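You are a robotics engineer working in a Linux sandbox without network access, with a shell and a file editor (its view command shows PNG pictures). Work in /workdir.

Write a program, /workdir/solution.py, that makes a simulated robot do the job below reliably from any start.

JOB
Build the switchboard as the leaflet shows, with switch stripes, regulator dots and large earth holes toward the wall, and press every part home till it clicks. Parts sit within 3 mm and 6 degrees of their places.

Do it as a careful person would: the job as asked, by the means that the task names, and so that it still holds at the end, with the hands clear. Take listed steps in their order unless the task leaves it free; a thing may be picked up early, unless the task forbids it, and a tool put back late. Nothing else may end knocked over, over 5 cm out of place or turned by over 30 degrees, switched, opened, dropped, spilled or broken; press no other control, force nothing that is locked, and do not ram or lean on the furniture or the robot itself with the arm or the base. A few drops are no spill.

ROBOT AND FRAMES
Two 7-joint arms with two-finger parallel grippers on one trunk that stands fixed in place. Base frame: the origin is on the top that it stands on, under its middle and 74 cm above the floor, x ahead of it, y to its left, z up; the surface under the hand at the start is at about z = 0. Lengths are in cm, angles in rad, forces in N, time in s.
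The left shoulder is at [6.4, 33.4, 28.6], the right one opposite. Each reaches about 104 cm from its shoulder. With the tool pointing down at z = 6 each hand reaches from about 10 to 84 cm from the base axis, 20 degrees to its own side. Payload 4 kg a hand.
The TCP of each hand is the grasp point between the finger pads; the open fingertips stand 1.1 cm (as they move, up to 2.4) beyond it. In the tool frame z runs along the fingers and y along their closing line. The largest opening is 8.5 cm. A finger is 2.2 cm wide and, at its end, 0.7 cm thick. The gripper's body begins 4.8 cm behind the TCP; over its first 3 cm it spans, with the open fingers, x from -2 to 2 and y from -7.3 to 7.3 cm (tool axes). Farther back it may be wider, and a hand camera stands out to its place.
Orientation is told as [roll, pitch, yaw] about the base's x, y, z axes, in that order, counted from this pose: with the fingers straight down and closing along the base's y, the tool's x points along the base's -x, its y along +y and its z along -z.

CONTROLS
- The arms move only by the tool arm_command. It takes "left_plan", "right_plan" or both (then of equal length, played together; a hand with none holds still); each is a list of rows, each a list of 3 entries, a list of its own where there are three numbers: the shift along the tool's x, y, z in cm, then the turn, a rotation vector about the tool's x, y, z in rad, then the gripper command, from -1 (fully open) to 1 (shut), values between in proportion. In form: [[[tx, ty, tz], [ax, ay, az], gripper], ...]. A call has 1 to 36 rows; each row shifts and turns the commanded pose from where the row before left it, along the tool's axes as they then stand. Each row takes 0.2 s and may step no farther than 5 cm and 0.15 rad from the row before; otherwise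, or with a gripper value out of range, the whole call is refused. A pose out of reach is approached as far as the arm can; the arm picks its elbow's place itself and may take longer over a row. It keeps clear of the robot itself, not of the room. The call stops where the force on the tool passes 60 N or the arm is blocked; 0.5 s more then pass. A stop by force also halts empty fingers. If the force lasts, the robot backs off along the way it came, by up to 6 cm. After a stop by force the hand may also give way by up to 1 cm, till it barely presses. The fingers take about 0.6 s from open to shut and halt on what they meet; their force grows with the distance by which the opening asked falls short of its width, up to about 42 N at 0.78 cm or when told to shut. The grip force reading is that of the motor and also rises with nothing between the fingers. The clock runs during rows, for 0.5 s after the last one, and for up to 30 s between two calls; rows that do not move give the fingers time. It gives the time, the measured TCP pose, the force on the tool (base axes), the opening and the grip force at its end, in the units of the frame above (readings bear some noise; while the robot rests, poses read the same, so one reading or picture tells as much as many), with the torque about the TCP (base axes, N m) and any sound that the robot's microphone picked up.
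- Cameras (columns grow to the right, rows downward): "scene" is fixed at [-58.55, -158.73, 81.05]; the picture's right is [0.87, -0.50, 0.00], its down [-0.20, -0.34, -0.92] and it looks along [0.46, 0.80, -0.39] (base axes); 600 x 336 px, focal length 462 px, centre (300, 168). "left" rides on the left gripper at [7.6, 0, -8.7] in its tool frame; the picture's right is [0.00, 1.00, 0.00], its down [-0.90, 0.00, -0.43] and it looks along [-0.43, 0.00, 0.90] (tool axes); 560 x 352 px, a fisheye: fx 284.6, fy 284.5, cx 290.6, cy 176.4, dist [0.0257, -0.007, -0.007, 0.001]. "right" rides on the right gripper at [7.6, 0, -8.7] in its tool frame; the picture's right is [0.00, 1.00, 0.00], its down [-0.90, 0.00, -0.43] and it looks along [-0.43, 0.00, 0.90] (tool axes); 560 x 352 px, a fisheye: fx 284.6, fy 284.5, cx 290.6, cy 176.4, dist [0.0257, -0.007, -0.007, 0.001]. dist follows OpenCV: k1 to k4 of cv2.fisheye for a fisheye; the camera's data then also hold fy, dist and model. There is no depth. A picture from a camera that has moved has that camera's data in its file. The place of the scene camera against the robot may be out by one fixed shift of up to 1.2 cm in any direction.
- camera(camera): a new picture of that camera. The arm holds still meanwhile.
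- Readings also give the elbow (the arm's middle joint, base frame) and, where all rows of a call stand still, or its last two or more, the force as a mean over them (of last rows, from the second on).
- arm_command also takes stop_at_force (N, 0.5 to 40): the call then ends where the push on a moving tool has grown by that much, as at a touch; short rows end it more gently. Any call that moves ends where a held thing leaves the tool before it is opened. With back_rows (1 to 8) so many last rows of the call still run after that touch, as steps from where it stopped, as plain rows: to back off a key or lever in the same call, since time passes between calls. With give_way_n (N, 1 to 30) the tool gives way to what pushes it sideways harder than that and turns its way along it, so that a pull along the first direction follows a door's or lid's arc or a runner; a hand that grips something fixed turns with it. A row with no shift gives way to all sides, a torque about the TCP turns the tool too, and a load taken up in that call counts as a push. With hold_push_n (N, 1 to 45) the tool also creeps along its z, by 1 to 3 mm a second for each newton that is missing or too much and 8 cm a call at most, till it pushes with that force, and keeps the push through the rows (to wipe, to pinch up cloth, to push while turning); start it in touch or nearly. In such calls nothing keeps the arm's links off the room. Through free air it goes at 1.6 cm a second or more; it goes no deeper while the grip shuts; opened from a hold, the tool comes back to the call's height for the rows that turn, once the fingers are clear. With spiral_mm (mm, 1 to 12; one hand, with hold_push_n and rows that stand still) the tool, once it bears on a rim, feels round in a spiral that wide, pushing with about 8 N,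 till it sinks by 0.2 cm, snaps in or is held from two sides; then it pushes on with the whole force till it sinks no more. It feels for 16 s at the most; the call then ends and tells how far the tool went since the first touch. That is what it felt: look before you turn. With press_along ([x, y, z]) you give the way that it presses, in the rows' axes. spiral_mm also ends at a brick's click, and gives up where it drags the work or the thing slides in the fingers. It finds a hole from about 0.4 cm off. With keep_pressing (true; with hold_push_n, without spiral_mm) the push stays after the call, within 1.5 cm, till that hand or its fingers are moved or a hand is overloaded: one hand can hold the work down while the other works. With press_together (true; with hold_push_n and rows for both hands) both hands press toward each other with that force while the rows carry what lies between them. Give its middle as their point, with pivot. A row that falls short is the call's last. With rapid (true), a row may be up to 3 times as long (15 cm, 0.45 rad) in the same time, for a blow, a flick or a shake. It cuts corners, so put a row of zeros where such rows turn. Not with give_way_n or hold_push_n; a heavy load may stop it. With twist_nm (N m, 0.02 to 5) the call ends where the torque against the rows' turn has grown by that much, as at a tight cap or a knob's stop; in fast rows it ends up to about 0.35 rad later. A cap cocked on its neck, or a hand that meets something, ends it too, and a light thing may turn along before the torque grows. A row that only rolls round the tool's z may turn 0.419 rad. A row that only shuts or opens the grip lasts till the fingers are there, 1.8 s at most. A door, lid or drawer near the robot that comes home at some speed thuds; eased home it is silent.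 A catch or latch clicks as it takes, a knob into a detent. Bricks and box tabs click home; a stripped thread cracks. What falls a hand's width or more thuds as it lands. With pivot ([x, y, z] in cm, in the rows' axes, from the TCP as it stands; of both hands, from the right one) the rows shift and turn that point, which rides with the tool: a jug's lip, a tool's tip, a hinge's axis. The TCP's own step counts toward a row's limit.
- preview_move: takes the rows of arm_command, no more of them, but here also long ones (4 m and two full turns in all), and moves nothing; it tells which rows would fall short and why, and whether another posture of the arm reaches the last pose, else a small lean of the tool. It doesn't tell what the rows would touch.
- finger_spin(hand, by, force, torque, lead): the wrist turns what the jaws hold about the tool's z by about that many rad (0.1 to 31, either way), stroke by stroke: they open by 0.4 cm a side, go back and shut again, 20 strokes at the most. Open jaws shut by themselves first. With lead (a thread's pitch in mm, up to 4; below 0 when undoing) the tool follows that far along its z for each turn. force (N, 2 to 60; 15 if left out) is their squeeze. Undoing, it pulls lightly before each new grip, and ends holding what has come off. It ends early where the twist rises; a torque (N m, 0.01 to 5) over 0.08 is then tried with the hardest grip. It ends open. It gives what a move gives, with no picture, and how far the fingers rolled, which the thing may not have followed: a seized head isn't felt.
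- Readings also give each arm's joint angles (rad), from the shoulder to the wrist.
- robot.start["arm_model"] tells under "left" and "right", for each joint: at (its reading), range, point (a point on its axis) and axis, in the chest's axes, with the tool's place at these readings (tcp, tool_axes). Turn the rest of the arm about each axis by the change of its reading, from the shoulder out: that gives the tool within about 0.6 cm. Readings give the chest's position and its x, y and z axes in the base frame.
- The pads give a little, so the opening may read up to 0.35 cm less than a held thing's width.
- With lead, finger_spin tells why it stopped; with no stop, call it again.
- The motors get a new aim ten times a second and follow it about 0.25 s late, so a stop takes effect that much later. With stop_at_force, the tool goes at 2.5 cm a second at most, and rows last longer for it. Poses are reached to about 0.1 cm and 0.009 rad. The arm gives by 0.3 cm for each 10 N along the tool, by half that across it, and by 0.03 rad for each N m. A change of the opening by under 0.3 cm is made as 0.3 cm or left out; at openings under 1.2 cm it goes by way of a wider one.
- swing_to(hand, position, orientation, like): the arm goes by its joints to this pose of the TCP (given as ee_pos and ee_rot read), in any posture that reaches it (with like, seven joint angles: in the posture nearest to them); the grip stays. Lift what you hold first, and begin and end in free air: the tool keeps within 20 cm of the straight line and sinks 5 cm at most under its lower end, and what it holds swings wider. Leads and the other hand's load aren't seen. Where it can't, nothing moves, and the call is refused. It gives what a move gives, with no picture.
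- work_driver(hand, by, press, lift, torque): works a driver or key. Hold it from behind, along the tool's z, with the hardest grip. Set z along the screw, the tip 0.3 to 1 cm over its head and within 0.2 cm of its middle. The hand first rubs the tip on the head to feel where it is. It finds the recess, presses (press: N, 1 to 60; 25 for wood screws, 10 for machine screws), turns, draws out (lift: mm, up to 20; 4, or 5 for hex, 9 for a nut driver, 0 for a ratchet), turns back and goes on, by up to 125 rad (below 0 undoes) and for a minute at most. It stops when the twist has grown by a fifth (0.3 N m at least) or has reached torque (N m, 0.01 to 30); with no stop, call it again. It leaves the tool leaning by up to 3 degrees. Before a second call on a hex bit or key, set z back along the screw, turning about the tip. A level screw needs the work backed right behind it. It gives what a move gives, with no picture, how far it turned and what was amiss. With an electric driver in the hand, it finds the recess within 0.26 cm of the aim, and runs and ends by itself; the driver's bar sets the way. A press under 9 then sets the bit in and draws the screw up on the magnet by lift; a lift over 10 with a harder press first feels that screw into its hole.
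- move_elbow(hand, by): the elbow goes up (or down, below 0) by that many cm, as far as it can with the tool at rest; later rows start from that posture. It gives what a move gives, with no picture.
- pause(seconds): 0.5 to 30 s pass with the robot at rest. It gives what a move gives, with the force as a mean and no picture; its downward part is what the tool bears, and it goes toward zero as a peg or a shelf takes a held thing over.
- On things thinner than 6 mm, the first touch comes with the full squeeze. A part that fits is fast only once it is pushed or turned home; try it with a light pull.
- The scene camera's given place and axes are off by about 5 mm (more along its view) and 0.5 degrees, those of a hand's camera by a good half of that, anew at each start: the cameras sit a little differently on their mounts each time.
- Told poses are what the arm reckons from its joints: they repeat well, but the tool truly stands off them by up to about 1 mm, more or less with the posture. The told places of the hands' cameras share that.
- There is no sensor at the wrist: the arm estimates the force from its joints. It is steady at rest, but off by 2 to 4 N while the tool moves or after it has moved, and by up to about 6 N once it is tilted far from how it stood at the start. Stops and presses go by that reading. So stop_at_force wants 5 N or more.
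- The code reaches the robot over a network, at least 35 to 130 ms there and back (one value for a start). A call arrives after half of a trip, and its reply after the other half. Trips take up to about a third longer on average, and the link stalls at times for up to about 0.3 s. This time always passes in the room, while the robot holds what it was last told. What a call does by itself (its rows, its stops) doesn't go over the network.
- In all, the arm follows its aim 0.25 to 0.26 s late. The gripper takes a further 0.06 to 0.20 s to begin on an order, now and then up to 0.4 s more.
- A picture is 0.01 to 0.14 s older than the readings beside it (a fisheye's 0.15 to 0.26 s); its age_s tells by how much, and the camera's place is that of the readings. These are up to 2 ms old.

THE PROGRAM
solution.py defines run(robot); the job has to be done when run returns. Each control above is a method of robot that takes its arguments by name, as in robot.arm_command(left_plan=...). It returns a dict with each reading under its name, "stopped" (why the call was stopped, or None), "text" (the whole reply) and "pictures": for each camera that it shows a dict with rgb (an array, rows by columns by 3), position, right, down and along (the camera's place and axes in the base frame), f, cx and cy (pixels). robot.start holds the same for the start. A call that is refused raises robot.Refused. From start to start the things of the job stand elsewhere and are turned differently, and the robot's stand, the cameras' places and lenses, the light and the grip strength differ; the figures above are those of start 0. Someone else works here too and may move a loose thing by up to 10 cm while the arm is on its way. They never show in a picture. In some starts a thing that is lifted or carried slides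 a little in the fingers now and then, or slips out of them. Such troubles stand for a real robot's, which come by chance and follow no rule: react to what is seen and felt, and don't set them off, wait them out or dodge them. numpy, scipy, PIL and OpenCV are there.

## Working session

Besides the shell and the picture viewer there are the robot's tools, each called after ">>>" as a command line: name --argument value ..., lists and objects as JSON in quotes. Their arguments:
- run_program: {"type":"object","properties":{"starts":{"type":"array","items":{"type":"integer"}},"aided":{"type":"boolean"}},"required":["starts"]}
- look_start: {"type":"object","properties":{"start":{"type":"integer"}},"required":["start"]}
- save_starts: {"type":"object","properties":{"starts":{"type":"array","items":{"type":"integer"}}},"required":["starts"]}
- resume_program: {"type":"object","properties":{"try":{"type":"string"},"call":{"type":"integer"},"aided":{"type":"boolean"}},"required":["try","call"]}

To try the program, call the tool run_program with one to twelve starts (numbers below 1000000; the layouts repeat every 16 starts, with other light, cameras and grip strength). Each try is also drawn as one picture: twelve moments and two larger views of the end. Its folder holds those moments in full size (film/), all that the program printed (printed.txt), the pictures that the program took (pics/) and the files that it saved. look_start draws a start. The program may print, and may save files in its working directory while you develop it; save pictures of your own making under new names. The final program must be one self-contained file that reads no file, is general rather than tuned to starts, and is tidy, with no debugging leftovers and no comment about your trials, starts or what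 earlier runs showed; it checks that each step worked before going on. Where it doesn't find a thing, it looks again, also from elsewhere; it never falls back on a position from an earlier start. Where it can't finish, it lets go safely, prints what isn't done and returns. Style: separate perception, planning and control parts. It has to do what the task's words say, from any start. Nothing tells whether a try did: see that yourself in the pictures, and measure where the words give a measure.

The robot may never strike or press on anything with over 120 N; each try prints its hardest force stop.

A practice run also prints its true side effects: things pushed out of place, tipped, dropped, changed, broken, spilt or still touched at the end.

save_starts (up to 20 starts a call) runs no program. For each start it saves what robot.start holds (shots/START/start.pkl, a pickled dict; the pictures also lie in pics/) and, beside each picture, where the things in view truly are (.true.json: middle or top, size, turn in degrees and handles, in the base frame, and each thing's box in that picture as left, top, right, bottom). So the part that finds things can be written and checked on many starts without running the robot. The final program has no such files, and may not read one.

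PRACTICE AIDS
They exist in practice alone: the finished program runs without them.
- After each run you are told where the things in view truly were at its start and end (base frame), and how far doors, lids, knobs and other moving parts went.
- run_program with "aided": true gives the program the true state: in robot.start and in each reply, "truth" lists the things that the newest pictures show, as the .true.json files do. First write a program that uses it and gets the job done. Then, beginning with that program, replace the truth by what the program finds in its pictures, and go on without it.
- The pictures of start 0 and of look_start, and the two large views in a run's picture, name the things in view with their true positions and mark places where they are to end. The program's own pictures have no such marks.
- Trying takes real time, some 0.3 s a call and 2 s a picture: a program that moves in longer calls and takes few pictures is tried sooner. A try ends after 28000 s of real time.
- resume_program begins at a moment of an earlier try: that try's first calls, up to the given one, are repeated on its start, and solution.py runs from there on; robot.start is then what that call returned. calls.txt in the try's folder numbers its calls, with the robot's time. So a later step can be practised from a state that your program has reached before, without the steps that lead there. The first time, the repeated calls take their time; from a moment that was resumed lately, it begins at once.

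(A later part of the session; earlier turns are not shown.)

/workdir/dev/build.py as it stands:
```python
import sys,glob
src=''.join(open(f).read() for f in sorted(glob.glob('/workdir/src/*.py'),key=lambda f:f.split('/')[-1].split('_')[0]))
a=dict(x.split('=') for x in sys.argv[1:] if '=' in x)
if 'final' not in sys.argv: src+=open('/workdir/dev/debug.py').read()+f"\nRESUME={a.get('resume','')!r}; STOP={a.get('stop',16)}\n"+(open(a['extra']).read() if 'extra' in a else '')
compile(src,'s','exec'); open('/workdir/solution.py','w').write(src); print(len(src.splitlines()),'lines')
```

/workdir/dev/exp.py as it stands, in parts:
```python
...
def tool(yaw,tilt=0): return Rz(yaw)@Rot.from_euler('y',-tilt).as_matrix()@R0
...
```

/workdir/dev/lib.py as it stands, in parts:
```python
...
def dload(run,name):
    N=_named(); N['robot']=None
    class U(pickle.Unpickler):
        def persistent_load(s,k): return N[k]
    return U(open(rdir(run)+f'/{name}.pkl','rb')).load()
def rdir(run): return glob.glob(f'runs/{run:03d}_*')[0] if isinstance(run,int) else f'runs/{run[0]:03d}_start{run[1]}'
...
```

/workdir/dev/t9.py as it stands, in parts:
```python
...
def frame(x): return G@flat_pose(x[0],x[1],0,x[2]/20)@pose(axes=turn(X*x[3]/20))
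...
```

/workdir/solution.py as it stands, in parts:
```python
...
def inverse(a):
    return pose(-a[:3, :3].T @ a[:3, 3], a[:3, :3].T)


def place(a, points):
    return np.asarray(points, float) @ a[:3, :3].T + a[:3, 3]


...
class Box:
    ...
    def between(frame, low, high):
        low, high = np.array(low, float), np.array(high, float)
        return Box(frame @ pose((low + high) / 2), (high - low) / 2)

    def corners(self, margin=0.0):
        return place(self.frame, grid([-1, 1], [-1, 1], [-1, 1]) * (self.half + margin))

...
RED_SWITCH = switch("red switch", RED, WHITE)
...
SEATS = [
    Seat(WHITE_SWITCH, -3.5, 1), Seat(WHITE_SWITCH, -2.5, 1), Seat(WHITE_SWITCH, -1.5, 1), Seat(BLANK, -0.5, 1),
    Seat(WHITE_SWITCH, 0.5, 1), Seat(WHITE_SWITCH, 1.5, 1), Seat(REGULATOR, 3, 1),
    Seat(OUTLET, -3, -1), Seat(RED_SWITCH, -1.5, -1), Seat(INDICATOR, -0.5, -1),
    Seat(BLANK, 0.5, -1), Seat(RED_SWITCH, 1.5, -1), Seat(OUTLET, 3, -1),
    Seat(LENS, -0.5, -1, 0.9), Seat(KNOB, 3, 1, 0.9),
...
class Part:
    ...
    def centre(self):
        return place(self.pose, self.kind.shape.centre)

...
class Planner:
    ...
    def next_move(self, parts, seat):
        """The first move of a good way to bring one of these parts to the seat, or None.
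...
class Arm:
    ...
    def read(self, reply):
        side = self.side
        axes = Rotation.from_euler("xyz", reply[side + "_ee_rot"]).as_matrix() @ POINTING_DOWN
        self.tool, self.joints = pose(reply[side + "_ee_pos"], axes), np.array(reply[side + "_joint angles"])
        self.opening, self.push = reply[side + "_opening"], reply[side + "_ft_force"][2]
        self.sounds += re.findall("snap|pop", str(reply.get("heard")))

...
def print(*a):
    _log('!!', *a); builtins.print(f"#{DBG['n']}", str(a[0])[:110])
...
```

```bash
cd /workdir; for d in runs/033_*; do echo $d; grep -v "view [lr]" $d/log.txt | cut -c1-130; done
```

```text
runs/033_start1002
   0.0 #0 mode again
  20.9 #16 lay_out [ 32.34 -38.44   5.2 ] 134.68484751829502 None
  81.3 #49 calibrate 8 [ 31.82 -38.83   5.2 ] 135.04 [ 0.21  0.11 -0.56] [0.04 0.05 0.24] 0.91
 100.6 #55 survey 14 parts; spare {'red switch': -2} clutter []
 156.8 #85 calibrate 8 [ 31.85 -38.87   5.2 ] 134.74 [ 0.18 -0.14  0.35] [-0.01  0.33  0.15] 0.94
 167.1 #88 survey 16 parts; spare {} clutter []
 167.1 #88 cpu 16
runs/033_start1003
   0.0 #0 mode skew
   0.0 #0 lay_out [ 46.18 -24.94   5.2 ] -45.15094557101952 None
  47.1 #29 calibrate 8 [ 45.99 -24.74   5.2 ] -45.06 [ 0.19 -0.21 -0.3 ] [-0.08  0.11  0.05] 0.97
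  47.1 #29 lay_out [ 45.99 -24.74   5.2 ] -45.0557008900178 left
  71.3 #35 survey 16 parts; spare {} clutter []
 129.1 #66 calibrate 8 [ 46.   -24.71   5.2 ] -44.68 [ 0.17 -0.13 -0.35] [-0.16  0.22  0.1 ] 0.99
 129.1 #66 survey 16 parts; spare {} clutter []
 129.1 #66 cpu 16
runs/033_start1009
   0.0 #0 mode skew
   0.0 #0 lay_out [ 38.97 -17.78   5.2 ] -45.260111996658786 None
  44.8 #29 calibrate 8 [ 38.94 -17.67   5.2 ] -45.14 [-0.03  0.19 -0.39] [0.14 0.38 0.18] 0.99
  44.8 #29 lay_out [ 38.94 -17.67   5.2 ] -45.13780039328118 left
  64.9 #35 survey 16 parts; spare {} clutter []
 120.7 #67 calibrate 8 [ 38.9  -17.68   5.2 ] -44.99 [ 0.04 -0.2  -0.29] [-0.3  -0.17 -0.08] 0.98
 120.7 #67 survey 16 parts; spare {} clutter []
 120.7 #67 cpu 14
runs/033_start1044
   0.0 #0 mode again
  21.3 #16 lay_out [45.9  24.45  5.2 ] -134.56857620021947 None
  74.1 #45 calibrate 8 [45.98 24.71  5.2 ] -135.02 [-0.29 -0.12 -1.05] [-0.18  0.29 -0.06] 0.98
  98.2 #54 survey 15 parts; spare {'indicator': -1} clutter []
 153.8 #85 calibrate 8 [45.97 24.69  5.2 ] -134.92 [ 0.04 -0.15  0.42] [-0.12  0.12  0.06] 0.99
 164.8 #88 survey 16 parts; spare {} clutter []
 164.8 #88 cpu 17
runs/033_start65
   0.0 #0 mode bump
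   0.0 #0 lay_out [ 39.27 -17.91   5.2 ] -45.47440662073524 None
  46.8 #29 calibrate 8 [ 39.   -17.67   5.2 ] -45.36 [ 0.03 -0.16 -0.17] [0.18 0.24 0.12] 0.98
  46.8 #29 lay_out [ 39.   -17.67   5.2 ] -45.35825320250348 left
  67.6 #35 survey 16 parts; spare {} clutter [[-59.0, 24.0], [-46.0, 36.0]]
  74.7 #37   ~ swing_to {'stopped': 'stopped (left hand): the force on the tool passed its limit at 62 N (the readings are from af
  74.7 #37 bump [24.97 50.06 52.29] [-1.2  -0.05  0.    1.25  0.    1.9   0.  ]
  77.3 #38 !! Trying again, since the left arm was stopped on its way.
  78.2 #39 REFUSED swing_to it found no way there; nothing moved [-0.15 -0.7  -0.07  1.06  0.21  1.94 -0.43]
 134.2 #74 calibrate 8 [ 38.98 -17.66   5.2 ] -45.28 [ 0.25  0.25 -0.11] [0.14 0.07 0.03] 0.99
 134.2 #74 survey 16 parts; spare {} clutter [[-46.0, 36.0]]
 134.2 #74 cpu 13
```

```bash
cd /workdir; python dev/build.py final; python -B -c "import solution;print('ok')"; cp solution.py dev/solution_034.py; md5sum solution.py; awk 'length>120' solution.py
```

```text
2671 lines
ok
42734e867d882b28a76f746b7be1bc3e  solution.py
```

>>> run_program --starts '[76,77,78,79,80,81,82,83,84,85,86,87]'

```text
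start 76: the program ran to its end; ended at 1419 s after 821 calls; force stops 0; side effects: none; picture: runs/034_start76/film.png
truly, at the start (base frame, cm): white switch module middle [28.9, -31.9, 1.1], turned -125.0 degrees; white switch module middle [48.7, -5.9, 1.1], turned -129.0 degrees; white switch module middle [35.8, 20.3, 1.1], turned 113.0 degrees; grey blank module middle [26.3, 1.7, 1.1], turned 51.0 degrees; white switch module middle [28.6, -12.1, 1.1], turned 46.0 degrees; white switch module middle [18.6, -29.8, 1.1], turned -34.0 degrees; regulator module middle [48.8, -57.2, 2.0], turned -80.0 degrees; outlet module middle [57.8, -16.6, 1.5], turned -157.0 degrees; red switch module middle [37.8, -5.3, 1.1], turned -75.0 degrees; indicator module middle [35.9, -36.2, 1.1], turned -2.0 degrees; grey blank module middle [32.9, 7.1, 1.1], turned 154.0 degrees; red switch module middle [19.7, -20.1, 1.1], turned -78.0 degrees; outlet module middle [43.1, -41.3, 1.5], turned -66.0 degrees; regulator grip middle [12.0, -16.5, 0.8], turned -6.0 degrees; orange lens middle [7.2, -3.7, 0.7], turned 177.0 degrees; switchboard cover middle [70.5, -42.9, 2.0], turned -60.0 degrees
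truly, at the end (base frame, cm): white switch module middle [46.2, -19.7, 4.9], turned -46.0 degrees; white switch module middle [49.4, -22.9, 4.9], turned -45.0 degrees; white switch module middle [43.0, -16.4, 4.9], turned -45.0 degrees; grey blank module middle [47.8, -21.3, 4.6], turned 135.0 degrees; white switch module middle [44.5, -18.1, 4.9], turned -45.0 degrees; white switch module middle [51.1, -24.5, 4.9], turned -45.0 degrees; regulator module middle [53.5, -27.0, 5.2], turned -45.0 degrees; outlet module middle [48.2, -32.3, 4.7], turned -45.0 degrees; red switch module middle [40.9, -24.9, 4.9], turned -45.0 degrees; indicator module middle [42.5, -26.6, 5.0], turned 135.0 degrees; grey blank module middle [44.2, -28.2, 4.7], turned 135.0 degrees; red switch module middle [45.8, -29.8, 4.9], turned -45.0 degrees; outlet module middle [38.4, -22.5, 4.7], turned -45.0 degrees; regulator grip middle [53.5, -27.0, 6.9], turned -125.0 degrees; orange lens middle [42.5, -26.6, 6.8], turned 134.0 degrees; switchboard cover middle [46.0, -24.7, 5.6], turned -45.0 degrees
Trying again, since the left arm was stopped on its way.
The switchboard is built.

start 77: the program ran to its end; ended at 1319 s after 797 calls; force stops 0; side effects: none; picture: runs/034_start77/film.png
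truly, at the start (base frame, cm): white switch module middle [23.8, -3.7, 1.1], turned -82.0 degrees; white switch module middle [30.9, -28.0, 1.1], turned -155.0 degrees; white switch module middle [30.3, 19.6, 1.1], turned 120.0 degrees; grey blank module middle [22.2, -24.6, 1.1], turned 157.0 degrees; white switch module middle [10.5, -11.5, 1.1], turned 0.0 degrees; white switch module middle [30.7, -11.9, 1.1], turned -87.0 degrees; regulator module middle [57.0, -60.2, 2.0], turned 66.0 degrees; outlet module middle [56.7, -48.8, 1.5], turned 105.0 degrees; red switch module middle [9.6, 0.3, 1.1], turned -118.0 degrees; indicator module middle [42.5, -40.5, 1.1], turned -89.0 degrees; grey blank module middle [52.8, -9.0, 1.1], turned 103.0 degrees; red switch module middle [40.1, 8.1, 1.1], turned -66.0 degrees; outlet module middle [73.9, -61.5, 1.5], turned -141.0 degrees; regulator grip middle [12.9, -28.0, 0.8], turned -3.0 degrees; orange lens middle [34.7, -4.3, 0.7], turned 130.0 degrees; switchboard cover middle [74.8, -40.0, 2.0], turned -40.0 degrees
truly, at the end (base frame, cm): white switch module middle [44.6, -18.0, 4.9], turned -45.0 degrees; white switch module middle [51.1, -24.5, 4.9], turned -45.0 degrees; white switch module middle [46.2, -19.6, 4.9], turned -45.0 degrees; grey blank module middle [47.8, -21.3, 4.7], turned -45.0 degrees; white switch module middle [49.5, -22.9, 4.9], turned -45.0 degrees; white switch module middle [43.0, -16.4, 4.9], turned -45.0 degrees; regulator module middle [53.5, -27.0, 5.2], turned -45.0 degrees; outlet module middle [38.4, -22.5, 4.7], turned -45.0 degrees; red switch module middle [45.8, -29.8, 4.9], turned -45.0 degrees; indicator module middle [42.5, -26.6, 5.0], turned -45.0 degrees; grey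 blank module middle [44.2, -28.2, 4.7], turned 135.0 degrees; red switch module middle [40.9, -24.9, 4.9], turned -45.0 degrees; outlet module middle [48.2, -32.3, 4.7], turned -45.0 degrees; regulator grip middle [53.5, -27.0, 6.9], turned -114.0 degrees; orange lens middle [42.5, -26.6, 6.8], turned 102.0 degrees; switchboard cover middle [46.0, -24.7, 5.6], turned 135.0 degrees
The switchboard is built.

start 78: the program ran to its end; ended at 1384 s after 818 calls; force stops 0; side effects: none; picture: runs/034_start78/film.png
truly, at the start (base frame, cm): white switch module middle [31.2, 19.1, 1.1], turned -87.0 degrees; white switch module middle [23.7, -39.7, 1.1], turned -77.0 degrees; white switch module middle [29.2, -4.6, 1.1], turned -128.0 degrees; grey blank module middle [23.8, 7.3, 1.1], turned 84.0 degrees; white switch module middle [20.9, -16.7, 1.1], turned -86.0 degrees; white switch module middle [11.2, 3.1, 1.1], turned -83.0 degrees; regulator module middle [51.2, -59.7, 2.0], turned 50.0 degrees; outlet module middle [57.7, -13.1, 1.5], turned -129.0 degrees; red switch module middle [32.0, 4.0, 1.1], turned 49.0 degrees; indicator module middle [35.5, -37.0, 1.1], turned 110.0 degrees; grey blank module middle [17.4, 15.0, 1.1], turned 94.0 degrees; red switch module middle [20.3, -4.8, 1.1], turned -36.0 degrees; outlet module middle [52.6, -69.1, 1.5], turned 12.0 degrees; regulator grip middle [7.9, -17.3, 0.8], turned 23.0 degrees; orange lens middle [36.6, -8.4, 0.7], turned 151.0 degrees; switchboard cover middle [73.3, -47.8, 2.0], turned -30.0 degrees
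truly, at the end (base frame, cm): white switch module middle [49.5, -22.9, 4.9], turned -45.0 degrees; white switch module middle [46.2, -19.7, 4.9], turned -45.0 degrees; white switch module middle [42.9, -16.4, 4.9], turned -45.0 degrees; grey blank module middle [47.8, -21.3, 4.7], turned 135.0 degrees; white switch module middle [44.5, -18.1, 4.9], turned -45.0 degrees; white switch module middle [51.1, -24.5, 4.9], turned -45.0 degrees; regulator module middle [53.5, -27.0, 5.2], turned -45.0 degrees; outlet module middle [38.4, -22.5, 4.7], turned -45.0 degrees; red switch module middle [40.9, -24.9, 4.9], turned -45.0 degrees; indicator module middle [42.5, -26.6, 5.0], turned 135.0 degrees; grey blank module middle [44.2, -28.2, 4.7], turned -45.0 degrees; red switch module middle [45.8, -29.8, 4.9], turned -45.0 degrees; outlet module middle [48.2, -32.3, 4.7], turned -45.0 degrees; regulator grip middle [53.5, -27.0, 6.9], turned 1.0 degrees; orange lens middle [42.5, -26.6, 6.8], turned 145.0 degrees; switchboard cover middle [46.0, -24.7, 5.6], turned 135.0 degrees
The switchboard is built.

start 79: the program ran to its end; ended at 1444 s after 823 calls; force stops 1, the hardest at 60 N; side effects: none; picture: runs/034_start79/film.png
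truly, at the start (base frame, cm): white switch module middle [20.5, 14.6, 1.1], turned -125.0 degrees; white switch module middle [19.0, -33.4, 1.1], turned 154.0 degrees; white switch module middle [32.1, 8.4, 1.1], turned -145.0 degrees; grey blank module middle [12.4, -11.6, 1.1], turned 76.0 degrees; white switch module middle [24.4, -5.4, 1.1], turned 137.0 degrees; white switch module middle [37.1, 0.6, 1.1], turned 137.0 degrees; regulator module middle [70.9, -65.2, 2.0], turned -17.0 degrees; outlet module middle [26.9, -45.8, 1.5], turned -28.0 degrees; red switch module middle [35.8, -34.4, 1.1], turned 60.0 degrees; indicator module middle [40.3, 19.2, 1.1], turned 37.0 degrees; grey blank module middle [29.7, -11.8, 1.1], turned -127.0 degrees; red switch module middle [14.9, -22.4, 1.1], turned -135.0 degrees; outlet module middle [47.2, -54.4, 1.5], turned -90.0 degrees; regulator grip middle [22.0, -13.9, 0.8], turned -179.0 degrees; orange lens middle [26.1, -30.3, 0.7], turned 41.0 degrees; switchboard cover middle [69.2, -41.0, 2.0], turned -59.0 degrees
truly, at the end (base frame, cm): white switch module middle [51.1, -24.5, 4.9], turned -45.0 degrees; white switch module middle [43.0, -16.4, 4.9], turned -45.0 degrees; white switch module middle [49.5, -22.9, 4.9], turned -45.0 degrees; grey blank module middle [44.2, -28.2, 4.7], turned 135.0 degrees; white switch module middle [46.2, -19.6, 4.9], turned -45.0 degrees; white switch module middle [44.6, -18.0, 4.9], turned -45.0 degrees; regulator module middle [53.5, -27.0, 5.2], turned -45.0 degrees; outlet module middle [48.2, -32.3, 4.7], turned -45.0 degrees; red switch module middle [40.9, -24.9, 4.9], turned -45.0 degrees; indicator module middle [42.5, -26.6, 5.0], turned 135.0 degrees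; grey blank module middle [47.8, -21.2, 4.7], turned -45.0 degrees; red switch module middle [45.8, -29.8, 4.9], turned -45.0 degrees; outlet module middle [38.4, -22.5, 4.7], turned -45.0 degrees; regulator grip middle [53.5, -27.0, 6.9], turned 165.0 degrees; orange lens middle [42.5, -26.6, 6.8], turned 111.0 degrees; switchboard cover middle [46.0, -24.7, 5.6], turned -45.0 degrees
Trying again, since the white switch slipped out of the fingers.
Trying again, since the fingers did not get the white switch.
Trying again, since the fingers did not get the white switch.
Trying again, since the fingers did not get the white switch.
The switchboard is built.

start 80: the program ran to its end; ended at 1328 s after 782 calls; force stops 0; side effects: none; picture: runs/034_start80/film.png
truly, at the start (base frame, cm): white switch module middle [24.9, 14.3, 1.1], turned -51.0 degrees; white switch module middle [0.3, -8.8, 1.1], turned -97.0 degrees; white switch module middle [17.9, 4.2, 1.1], turned 98.0 degrees; grey blank module middle [10.5, 11.1, 1.1], turned -9.0 degrees; white switch module middle [34.6, 18.6, 1.1], turned -150.0 degrees; white switch module middle [12.1, -8.9, 1.1], turned 168.0 degrees; regulator module middle [22.3, -61.7, 2.0], turned -71.0 degrees; outlet module middle [16.6, -42.6, 1.5], turned 133.0 degrees; red switch module middle [36.7, 29.9, 1.1], turned 78.0 degrees; indicator module middle [49.3, 23.9, 1.1], turned -10.0 degrees; grey blank module middle [12.8, -19.8, 1.1], turned 64.0 degrees; red switch module middle [11.1, 24.9, 1.1], turned 143.0 degrees; outlet module middle [14.8, -57.0, 1.5], turned 33.0 degrees; regulator grip middle [32.1, 3.6, 0.8], turned 74.0 degrees; orange lens middle [15.7, 32.3, 0.7],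 turned 74.0 degrees; switchboard cover middle [37.0, -49.5, 2.0], turned -89.0 degrees
truly, at the end (base frame, cm): white switch module middle [33.8, -16.1, 4.9], turned -90.0 degrees; white switch module middle [33.8, -18.4, 4.9], turned -90.0 degrees; white switch module middle [33.8, -9.2, 4.9], turned -90.0 degrees; grey blank module middle [33.8, -13.8, 4.7], turned -90.0 degrees; white switch module middle [33.8, -6.9, 4.9], turned -90.0 degrees; white switch module middle [33.8, -11.5, 4.9], turned -90.0 degrees; regulator module middle [33.8, -21.9, 5.2], turned -90.0 degrees; outlet module middle [26.3, -21.9, 4.7], turned -90.0 degrees; red switch module middle [26.3, -18.4, 4.9], turned -90.0 degrees; indicator module middle [26.3, -13.8, 5.0], turned -90.0 degrees; grey blank module middle [26.3, -16.1, 4.7], turned -90.0 degrees; red switch module middle [26.3, -11.5, 4.9], turned -90.0 degrees; outlet module middle [26.3, -8.1, 4.7], turned -90.0 degrees; regulator grip middle [33.8, -21.9, 6.9], turned 69.0 degrees; switchboard cover middle [30.0, -15.0, 5.6], turned -90.0 degrees
The switchboard is built.

start 81: the program ran to its end; ended at 1374 s after 845 calls; force stops 0; side effects: none; picture: runs/034_start81/film.png
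truly, at the start (base frame, cm): white switch module middle [21.3, -6.3, 1.1], turned 180.0 degrees; white switch module middle [13.2, -19.0, 1.1], turned -69.0 degrees; white switch module middle [40.5, 1.7, 1.1], turned 41.0 degrees; grey blank module middle [22.7, -24.9, 1.1], turned -11.0 degrees; white switch module middle [7.7, 9.1, 1.1], turned -8.0 degrees; white switch module middle [4.8, -21.5, 1.1], turned 118.0 degrees; regulator module middle [44.3, -46.3, 2.0], turned 157.0 degrees; outlet module middle [53.5, -11.4, 1.5], turned 148.0 degrees; red switch module middle [10.5, 18.0, 1.1], turned -103.0 degrees; indicator module middle [26.4, 21.5, 1.1], turned 57.0 degrees; grey blank module middle [24.1, 4.6, 1.1], turned 39.0 degrees; red switch module middle [13.0, -8.8, 1.1], turned 45.0 degrees; outlet module middle [36.1, -37.3, 1.5], turned -70.0 degrees; regulator grip middle [36.1, 5.9, 0.8], turned 35.0 degrees; orange lens middle [31.3, 8.4, 0.7], turned 127.0 degrees; switchboard cover middle [63.0, -41.2, 2.0], turned -35.0 degrees
truly, at the end (base frame, cm): white switch module middle [35.9, -9.3, 4.9], turned -45.0 degrees; white switch module middle [42.4, -15.8, 4.9], turned -45.0 degrees; white switch module middle [37.5, -10.9, 4.9], turned -45.0 degrees; grey blank module middle [37.0, -21.2, 4.7], turned -45.0 degrees; white switch module middle [44.0, -17.4, 4.9], turned -45.0 degrees; white switch module middle [39.1, -12.6, 4.9], turned -45.0 degrees; regulator module middle [46.4, -19.9, 5.2], turned -45.0 degrees; outlet module middle [41.1, -25.2, 4.7], turned -45.0 degrees; red switch module middle [38.7, -22.7, 4.9], turned -45.0 degrees; indicator module middle [35.4, -19.5, 5.0], turned 135.0 degrees; grey blank module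 middle [40.8, -14.2, 4.7], turned -45.0 degrees; red switch module middle [33.8, -17.9, 4.9], turned -45.0 degrees; outlet module middle [31.4, -15.5, 4.7], turned -45.0 degrees; regulator grip middle [46.4, -19.9, 6.9], turned 16.0 degrees; orange lens middle [35.4, -19.5, 6.8], turned 115.0 degrees; switchboard cover middle [38.9, -17.7, 5.6], turned -45.0 degrees
The switchboard is built.

start 82: the program ran to its end; ended at 1329 s after 795 calls; force stops 0; side effects: none; picture: runs/034_start82/film.png
truly, at the start (base frame, cm): white switch module middle [31.8, 42.6, 1.1], turned -155.0 degrees; white switch module middle [58.0, 45.1, 1.1], turned 153.0 degrees; white switch module middle [76.2, 24.6, 1.1], turned -155.0 degrees; grey blank module middle [77.9, 43.5, 1.1], turned 14.0 degrees; white switch module middle [69.1, 32.0, 1.1], turned -79.0 degrees; white switch module middle [63.7, 37.3, 1.1], turned -110.0 degrees; regulator module middle [7.4, 16.2, 2.0], turned 34.0 degrees; outlet module middle [27.5, 34.4, 1.5], turned -104.0 degrees; red switch module middle [50.5, 61.7, 1.1], turned -8.0 degrees; indicator module middle [41.4, 41.5, 1.1], turned 31.0 degrees; grey blank module middle [74.8, 37.5, 1.1], turned 44.0 degrees; red switch module middle [44.9, 48.4, 1.1], turned 101.0 degrees; outlet module middle [14.1, 11.4, 1.5], turned -173.0 degrees; regulator grip middle [84.8, 48.9, 0.8], turned -129.0 degrees; orange lens middle [64.1, 62.4, 0.7], turned -88.0 degrees; switchboard cover middle [25.5, -2.2, 2.0], turned -145.0 degrees
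truly, at the end (base frame, cm): white switch module middle [47.8, 21.2, 4.9], turned -135.0 degrees; white switch module middle [54.3, 27.7, 4.9], turned -135.0 degrees; white switch module middle [46.2, 19.6, 4.9], turned -135.0 degrees; grey blank module middle [42.5, 26.5, 4.7], turned -135.0 degrees; white switch module middle [51.1, 24.5, 4.9], turned -135.0 degrees; white switch module middle [52.7, 26.1, 4.9], turned -135.0 degrees; regulator module middle [43.7, 17.2, 5.2], turned -135.0 degrees; outlet module middle [38.4, 22.5, 4.7], turned -135.0 degrees; red switch module middle [45.8, 29.8, 4.9], turned -135.0 degrees; indicator module middle [44.2, 28.2, 5.0], turned 45.0 degrees; grey blank module middle [49.5, 22.9, 4.7], turned 45.0 degrees; red switch module middle [40.9, 24.9, 4.9], turned -135.0 degrees; outlet module middle [48.2, 32.3, 4.7], turned -135.0 degrees; regulator grip middle [43.7, 17.2, 6.9], turned -149.0 degrees; orange lens middle [44.2, 28.2, 6.8], turned -91.0 degrees; switchboard cover middle [46.0, 24.7, 5.6], turned -135.0 degrees
Trying again, since the indicator slipped out of the fingers.
The switchboard is built.

start 83: the program ran to its end; ended at 1372 s after 831 calls; force stops 1, the hardest at 60 N; side effects: none; picture: runs/034_start83/film.png
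truly, at the start (base frame, cm): white switch module middle [39.5, -36.0, 1.1], turned 54.0 degrees; white switch module middle [43.3, -47.2, 1.1], turned -127.0 degrees; white switch module middle [31.0, -3.8, 1.1], turned -77.0 degrees; grey blank module middle [16.9, -25.6, 1.1], turned 108.0 degrees; white switch module middle [9.8, -8.1, 1.1], turned -37.0 degrees; white switch module middle [28.1, -17.9, 1.1], turned 70.0 degrees; regulator module middle [59.3, -47.4, 2.0], turned 132.0 degrees; outlet module middle [51.8, -53.4, 1.5], turned 91.0 degrees; red switch module middle [32.4, -43.1, 1.1], turned -40.0 degrees; indicator module middle [52.9, -11.9, 1.1], turned 86.0 degrees; grey blank module middle [45.2, -1.9, 1.1], turned 48.0 degrees; red switch module middle [34.3, 4.6, 1.1], turned 167.0 degrees; outlet module middle [62.6, -57.2, 1.5], turned 94.0 degrees; regulator grip middle [31.4, 20.0, 0.8], turned 65.0 degrees; orange lens middle [26.0, 1.2, 0.7], turned 48.0 degrees; switchboard cover middle [67.7, -37.9, 2.0], turned -43.0 degrees
truly, at the end (base frame, cm): white switch module middle [43.0, -16.4, 4.9], turned -45.0 degrees; white switch module middle [46.2, -19.6, 4.9], turned -45.0 degrees; white switch module middle [44.6, -18.0, 4.9], turned -45.0 degrees; grey blank module middle [44.2, -28.2, 4.7], turned -45.0 degrees; white switch module middle [51.1, -24.5, 4.9], turned -45.0 degrees; white switch module middle [49.5, -22.9, 4.9], turned -45.0 degrees; regulator module middle [53.5, -27.0, 5.2], turned -45.0 degrees; outlet module middle [38.4, -22.5, 4.7], turned -45.0 degrees; red switch module middle [40.8, -25.0, 4.9], turned -45.0 degrees; indicator module middle [42.5, -26.6, 5.0], turned 135.0 degrees; grey blank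 module middle [47.8, -21.2, 4.7], turned -45.0 degrees; red switch module middle [45.8, -29.8, 4.9], turned -45.0 degrees; outlet module middle [48.2, -32.3, 4.7], turned -45.0 degrees; regulator grip middle [53.5, -27.0, 6.9], turned -36.0 degrees; orange lens middle [42.6, -26.6, 6.8], turned -30.0 degrees; switchboard cover middle [46.0, -24.7, 5.6], turned -45.0 degrees
Trying again, since the outlet slipped out of the fingers.
Trying again, since the blank slipped out of the fingers.
The switchboard is built.

start 84: the program ran to its end; ended at 1205 s after 766 calls; force stops 0; side effects: none; picture: runs/034_start84/film.png
truly, at the start (base frame, cm): white switch module middle [38.3, 38.5, 1.1], turned 118.0 degrees; white switch module middle [65.2, 54.2, 1.1], turned -149.0 degrees; white switch module middle [71.1, 46.5, 1.1], turned -59.0 degrees; grey blank module middle [58.7, 43.5, 1.1], turned -32.0 degrees; white switch module middle [79.4, 30.5, 1.1], turned -36.0 degrees; white switch module middle [30.0, 48.7, 1.1], turned -87.0 degrees; regulator module middle [12.1, 8.9, 2.0], turned -104.0 degrees; outlet module middle [0.1, 15.4, 1.5], turned 116.0 degrees; red switch module middle [33.8, 32.8, 1.1], turned 113.0 degrees; indicator module middle [67.5, 64.1, 1.1], turned -20.0 degrees; grey blank module middle [83.1, 40.0, 1.1], turned -31.0 degrees; red switch module middle [72.0, 28.2, 1.1], turned 57.0 degrees; outlet module middle [25.9, 14.1, 1.5], turned -83.0 degrees; regulator grip middle [57.3, 50.3, 0.8], turned 163.0 degrees; orange lens middle [62.8, 36.6, 0.7], turned 16.0 degrees; switchboard cover middle [32.2, 0.8, 2.0], turned -138.0 degrees
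truly, at the end (base frame, cm): white switch module middle [47.8, 21.3, 4.9], turned -135.0 degrees; white switch module middle [46.2, 19.6, 4.9], turned -135.0 degrees; white switch module middle [54.3, 27.8, 4.9], turned -135.0 degrees; grey blank module middle [49.5, 22.9, 4.7], turned -135.0 degrees; white switch module middle [51.1, 24.5, 4.9], turned -135.0 degrees; white switch module middle [52.7, 26.1, 4.9], turned -135.0 degrees; regulator module middle [43.7, 17.2, 5.2], turned -135.0 degrees; outlet module middle [38.4, 22.5, 4.7], turned -135.0 degrees; red switch module middle [40.9, 24.9, 4.9], turned -135.0 degrees; indicator module middle [44.2, 28.2, 5.0], turned -135.0 degrees; grey blank module middle [42.5, 26.6, 4.7], turned -135.0 degrees; red switch module middle [45.8, 29.8, 4.9], turned -135.0 degrees; outlet module middle [48.2, 32.3, 4.7], turned -135.0 degrees; regulator grip middle [43.7, 17.2, 6.9], turned 133.0 degrees; orange lens middle [44.2, 28.2, 6.8], turned 3.0 degrees; switchboard cover middle [46.0, 24.7, 5.6], turned -135.0 degrees
The switchboard is built.

start 85: the program ran to its end; ended at 1206 s after 713 calls; force stops 0; side effects: none; picture: runs/034_start85/film.png
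truly, at the start (base frame, cm): white switch module middle [46.2, 51.2, 1.1], turned 72.0 degrees; white switch module middle [57.2, 40.9, 1.1], turned -11.0 degrees; white switch module middle [75.0, 45.2, 1.1], turned 159.0 degrees; grey blank module middle [66.9, 65.5, 1.1], turned 104.0 degrees; white switch module middle [65.2, 31.4, 1.1], turned 80.0 degrees; white switch module middle [64.4, 55.4, 1.1], turned 153.0 degrees; regulator module middle [36.3, 41.0, 2.0], turned 154.0 degrees; outlet module middle [24.8, 34.5, 1.5], turned 154.0 degrees; red switch module middle [62.1, 46.2, 1.1], turned -51.0 degrees; indicator module middle [89.7, 42.9, 1.1], turned -9.0 degrees; grey blank module middle [83.9, 37.3, 1.1], turned 140.0 degrees; red switch module middle [87.2, 25.3, 1.1], turned 167.0 degrees; outlet module middle [-0.1, 14.7, 1.5], turned 118.0 degrees; regulator grip middle [56.1, 50.5, 0.8], turned 170.0 degrees; orange lens middle [64.4, 39.7, 0.7], turned -42.0 degrees; switchboard cover middle [22.1, 5.0, 2.0], turned -127.0 degrees
truly, at the end (base frame, cm): white switch module middle [54.3, 27.7, 4.9], turned -135.0 degrees; white switch module middle [51.1, 24.5, 4.9], turned -135.0 degrees; white switch module middle [46.2, 19.6, 4.9], turned -135.0 degrees; grey blank module middle [49.5, 22.9, 4.6], turned 45.0 degrees; white switch module middle [52.7, 26.1, 4.9], turned -135.0 degrees; white switch module middle [47.8, 21.2, 4.9], turned -135.0 degrees; regulator module middle [43.7, 17.2, 5.2], turned -135.0 degrees; outlet module middle [48.2, 32.3, 4.7], turned -135.0 degrees; red switch module middle [45.8, 29.8, 4.9], turned -135.0 degrees; indicator module middle [44.2, 28.2, 5.0], turned -134.0 degrees; grey blank module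 middle [42.5, 26.5, 4.7], turned 45.0 degrees; red switch module middle [87.2, 25.3, 1.1], turned 167.0 degrees; outlet module middle [-0.1, 14.7, 1.5], turned 118.0 degrees; regulator grip middle [56.1, 50.5, 0.8], turned 170.0 degrees; orange lens middle [64.4, 39.7, 0.7], turned -42.0 degrees; switchboard cover middle [22.1, 5.0, 2.0], turned -127.0 degrees
Trying again, since the fingers did not get the white switch.
Trying again, since no hand could take a red switch.
Trying again, since no hand could take a red switch.
Trying again, since no hand could take a red switch.
Trying again, since no hand could take a red switch.
Trying again, since no hand could take a red switch.
Trying again, since no hand could take a red switch.
Trying again, since no hand could take a red switch.
Trying again, since no hand could take a red switch.
Trying again, since no hand could take a red switch.
Stopped, since no hand could take a red switch.
Not fitted: red switch, outlet, lens, regulator grip, cover

start 86: the program ran to its end; ended at 1398 s after 837 calls; force stops 0; side effects: none; picture: runs/034_start86/film.png
truly, at the start (base frame, cm): white switch module middle [64.7, 38.7, 1.1], turned 35.0 degrees; white switch module middle [54.6, 42.5, 1.1], turned 60.0 degrees; white switch module middle [71.9, 44.9, 1.1], turned 137.0 degrees; grey blank module middle [58.5, 49.2, 1.1], turned -177.0 degrees; white switch module middle [65.6, 58.7, 1.1], turned -118.0 degrees; white switch module middle [42.1, 45.2, 1.1], turned 87.0 degrees; regulator module middle [19.7, 36.7, 2.0], turned 46.0 degrees; outlet module middle [13.5, 17.4, 1.5], turned 123.0 degrees; red switch module middle [75.9, 37.6, 1.1], turned -149.0 degrees; indicator module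 middle [30.9, 31.2, 1.1], turned -48.0 degrees; grey blank module middle [49.7, 61.8, 1.1], turned -8.0 degrees; red switch module middle [57.6, 17.9, 1.1], turned -64.0 degrees; outlet module middle [8.5, 10.1, 1.5], turned -151.0 degrees; regulator grip middle [69.6, 52.9, 0.8], turned -52.0 degrees; orange lens middle [52.6, 55.8, 0.7], turned 87.0 degrees; switchboard cover middle [29.7, 3.1, 2.0], turned -148.0 degrees
truly, at the end (base frame, cm): white switch module middle [51.1, 24.5, 4.9], turned -135.0 degrees; white switch module middle [54.3, 27.8, 4.9], turned -135.0 degrees; white switch module middle [47.8, 21.2, 4.9], turned -135.0 degrees; grey blank module middle [49.5, 22.9, 4.7], turned 45.0 degrees; white switch module middle [46.2, 19.6, 4.9], turned -135.0 degrees; white switch module middle [52.7, 26.1, 4.9], turned -135.0 degrees; regulator module middle [43.7, 17.2, 5.2], turned -135.0 degrees; outlet module middle [38.4, 22.5, 4.7], turned -135.0 degrees; red switch module middle [45.8, 29.8, 5.0], turned -135.0 degrees; indicator module middle [44.2, 28.2, 5.0], turned 45.0 degrees; grey blank module middle [42.5, 26.5, 4.7], turned -135.0 degrees; red switch module middle [40.9, 24.9, 4.9], turned -135.0 degrees; outlet module middle [48.2, 32.3, 4.7], turned -135.0 degrees; regulator grip middle [43.7, 17.2, 6.9], turned -38.0 degrees; orange lens middle [44.2, 28.2, 6.8], turned 70.0 degrees; switchboard cover middle [46.0, 24.7, 5.6], turned -135.0 degrees
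Trying again, since the fingers did not get the white switch.
The switchboard is built.

start 87: the program ran to its end; ended at 1467 s after 834 calls; force stops 0; side effects: none; picture: runs/034_start87/film.png
truly, at the start (base frame, cm): white switch module middle [6.7, -22.6, 1.1], turned -82.0 degrees; white switch module middle [27.8, -31.6, 1.1], turned -44.0 degrees; white switch module middle [28.7, 3.9, 1.1], turned -53.0 degrees; grey blank module middle [36.8, 7.0, 1.1], turned -133.0 degrees; white switch module middle [12.0, 6.7, 1.1], turned 77.0 degrees; white switch module middle [25.2, 15.2, 1.1], turned -145.0 degrees; regulator module middle [43.1, -39.1, 2.0], turned 133.0 degrees; outlet module middle [54.3, -52.1, 1.5], turned -105.0 degrees; red switch module middle [26.4, -4.5, 1.1], turned -150.0 degrees; indicator module middle [15.4, -22.5, 1.1], turned 131.0 degrees; grey blank module middle [51.1, -9.2, 1.1], turned 58.0 degrees; red switch module middle [19.4, -12.5, 1.1], turned -38.0 degrees; outlet module middle [49.0, -45.4, 1.5], turned -159.0 degrees; regulator grip middle [10.5, -9.6, 0.8], turned 54.0 degrees; orange lens middle [7.1, 12.4, 0.7], turned 133.0 degrees; switchboard cover middle [61.6, -35.1, 2.0], turned -63.0 degrees
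truly, at the end (base frame, cm): white switch module middle [37.5, -10.9, 4.9], turned -45.0 degrees; white switch module middle [39.1, -12.6, 4.9], turned -45.0 degrees; white switch module middle [35.9, -9.3, 4.9], turned -45.0 degrees; grey blank module middle [37.1, -21.1, 4.7], turned 135.0 degrees; white switch module middle [44.0, -17.5, 4.9], turned -45.0 degrees; white switch module middle [42.3, -15.9, 4.9], turned -45.0 degrees; regulator module middle [46.4, -19.9, 5.2], turned -45.0 degrees; outlet module middle [41.1, -25.2, 4.7], turned -45.0 degrees; red switch module middle [33.8, -17.9, 4.9], turned -45.0 degrees; indicator module middle [35.5, -19.5, 5.0], turned 135.0 degrees; grey blank module middle [40.7, -14.3, 4.7], turned -45.0 degrees; red switch module middle [38.7, -22.8, 4.9], turned -45.0 degrees; outlet module middle [31.4, -15.5, 4.7], turned -45.0 degrees; regulator grip middle [46.4, -19.9, 6.9], turned 34.0 degrees; orange lens middle [35.5, -19.5, 6.8], turned 30.0 degrees; switchboard cover middle [38.9, -17.7, 5.6], turned -45.0 degrees
Trying again, since the fingers did not get the white switch.
Trying again, since the white switch slipped out of the fingers.
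Trying again, since the indicator slipped out of the fingers.
Trying again, since the blank slipped out of the fingers.
The switchboard is built.
```

```bash
cd /workdir; md5sum solution.py dev/solution_034.py; cat > /tmp/t3.py <<'E'
exec(open('/workdir/dev/lib.py').read())
r=(22,53)
fs=sorted(glob.glob(rdir(r)+'/s0*.pkl')); job,n,i=dload(r,os.path.basename(fs[11])[:-4]); S=job.scene; G=inverse(S.ground)
print(i,[(p.kind.name,p.centre.round(1).tolist()) for p in S.parts])
print('wall',place(G,S.wall.corners())[:,1].min(),'clutter',[(place(G,b.frame[:3,3]).round(),b.half.round(1)) for b in S.clutter])
p=[p for p in S.parts if p.kind is RED_SWITCH][0]; print('uv',place(G,p.centre))
job.planner.bumps=np.zeros((0,3))
for w in (44,42,41,40,39,38,36):
    S.wall=Box.between(S.ground,(-300,w,-50),(300,w+100,250))
    m=job.planner.next_move([p],SEATS[11]); print(w,m and (m.pick.side,round(m.cost),np.degrees(np.arctan2(m.pick.tool[2,0],-m.pick.tool[2,2])).round(),m.goal.seating))
E
python /tmp/t3.py; grep -n "take.*red" runs/022_start53/log.txt | cut -c1-200
```

```text
42734e867d882b28a76f746b7be1bc3e  solution.py
42734e867d882b28a76f746b7be1bc3e  dev/solution_034.py
11 [('lens', [64.5, 39.8, 0.6]), ('regulator grip', [56.1, 50.6, 0.8]), ('cover', [22.2, 5.1, 2.0]), ('outlet', [0.0, 14.5, 1.5]), ('red switch', [87.4, 25.2, 1.1])]
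wall 41.999999999999986 clutter []
uv [-29.42  28.75   1.07]
44 ('left', 185, np.float64(-28.0), False)
42 ('left', 185, np.float64(-28.0), False)
41 ('left', 185, np.float64(-28.0), False)
40 ('left', 185, np.float64(-28.0), False)
39 ('left', 185, np.float64(-28.0), False)
38 ('left', 185, np.float64(-28.0), False)
36 ('left', 185, np.float64(-28.0), False)
113: 773.3 #454 take l red switch at [62.05 46.3   1.1 ] up 0.07 tilt -28 w 4.5/5.8 cost 44 doubt 53.0 -> [45.06 54.39] 58 | true red switch  d=[ 0.05 -0.1  -0.  ] yaw -51.0 tilt 86
116: 801.1 #471 take l red switch at [45.04 54.53  1.72] up 1.00 tilt 0 w 4.5/5.8 cost 6 doubt 74.6 -> seat 0 | true red switch  d=[ 0.06 -0.13 -0.02] yaw -60.0 tilt 0
159:1023.3 #618 take l red switch at [87.26 25.4   1.06] up 0.07 tilt -28 w 4.5/5.5 cost 177 doubt 4.3 -> [51.12 62.95] -28 | true red switch  d=[-0.06 -0.1   0.04] yaw 167.0 tilt 86
163:1056.0 #636 take l red switch at [52.01 64.44  1.11] up 0.07 tilt -28 w 4.5/5.8 cost 54 doubt 49.1 -> [54.79 64.46] 58 | true red switch  d=[-0.01 -0.14 -0.01] yaw -123.0 tilt 86
166:1085.0 #653 take l red switch at [54.77 64.52  1.73] up 1.00 tilt 0 w 4.5/5.8 cost 7 doubt 70.9 -> seat 0 | true red switch  d=[ 0.03 -0.12 -0.03] yaw -60.0 tilt 0
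```

View /workdir/runs/034_start85/film.png

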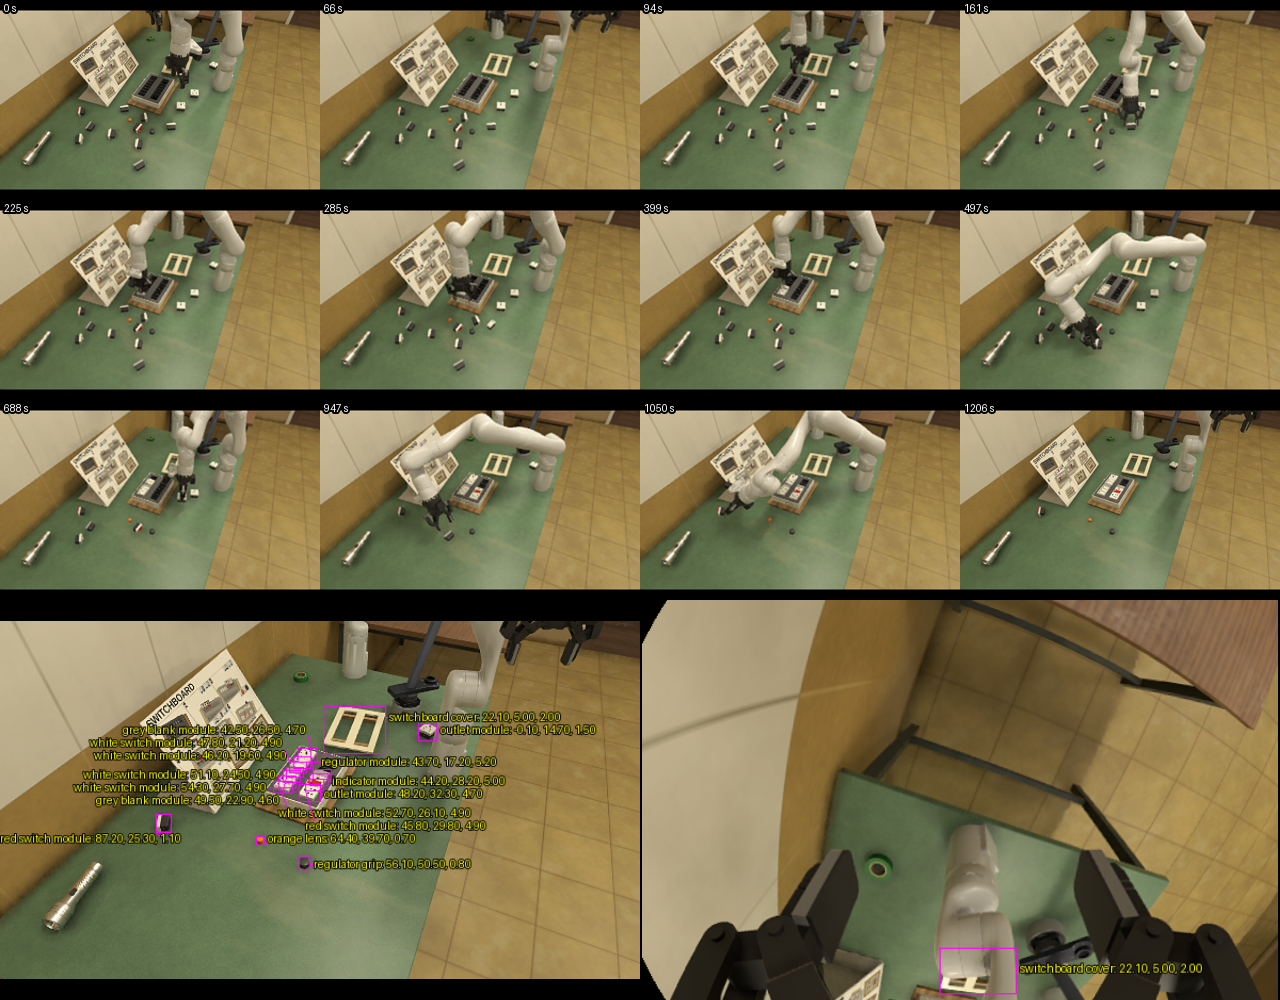

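```bash
cd /workdir; md5sum solution.py; wc -l src/*.py; ls runs | tail -15; cat /tmp/t3.py
```

```text
42734e867d882b28a76f746b7be1bc3e  solution.py
   135 src/a_head.py
   223 src/b_product.py
   136 src/bb_robot.py
   158 src/c_picture.py
   140 src/d_fit.py
   164 src/e_sight.py
   112 src/ee_stray.py
   537 src/f_scene.py
   165 src/g_space.py
   338 src/h_plan.py
   110 src/i_arm.py
   453 src/j_job.py
  2671 total
033_start1009
033_start1044
033_start65
034_start76
034_start77
034_start78
034_start79
034_start80
034_start81
034_start82
034_start83
034_start84
034_start85
034_start86
034_start87
exec(open('/workdir/dev/lib.py').read())
r=(22,53)
fs=sorted(glob.glob(rdir(r)+'/s0*.pkl')); job,n,i=dload(r,os.path.basename(fs[11])[:-4]); S=job.scene; G=inverse(S.ground)
print(i,[(p.kind.name,p.centre.round(1).tolist()) for p in S.parts])
print('wall',place(G,S.wall.corners())[:,1].min(),'clutter',[(place(G,b.frame[:3,3]).round(),b.half.round(1)) for b in S.clutter])
p=[p for p in S.parts if p.kind is RED_SWITCH][0]; print('uv',place(G,p.centre))
job.planner.bumps=np.zeros((0,3))
for w in (44,42,41,40,39,38,36):
    S.wall=Box.between(S.ground,(-300,w,-50),(300,w+100,250))
    m=job.planner.next_move([p],SEATS[11]); print(w,m and (m.pick.side,round(m.cost),np.degrees(np.arctan2(m.pick.tool[2,0],-m.pick.tool[2,2])).round(),m.goal.seating))
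```

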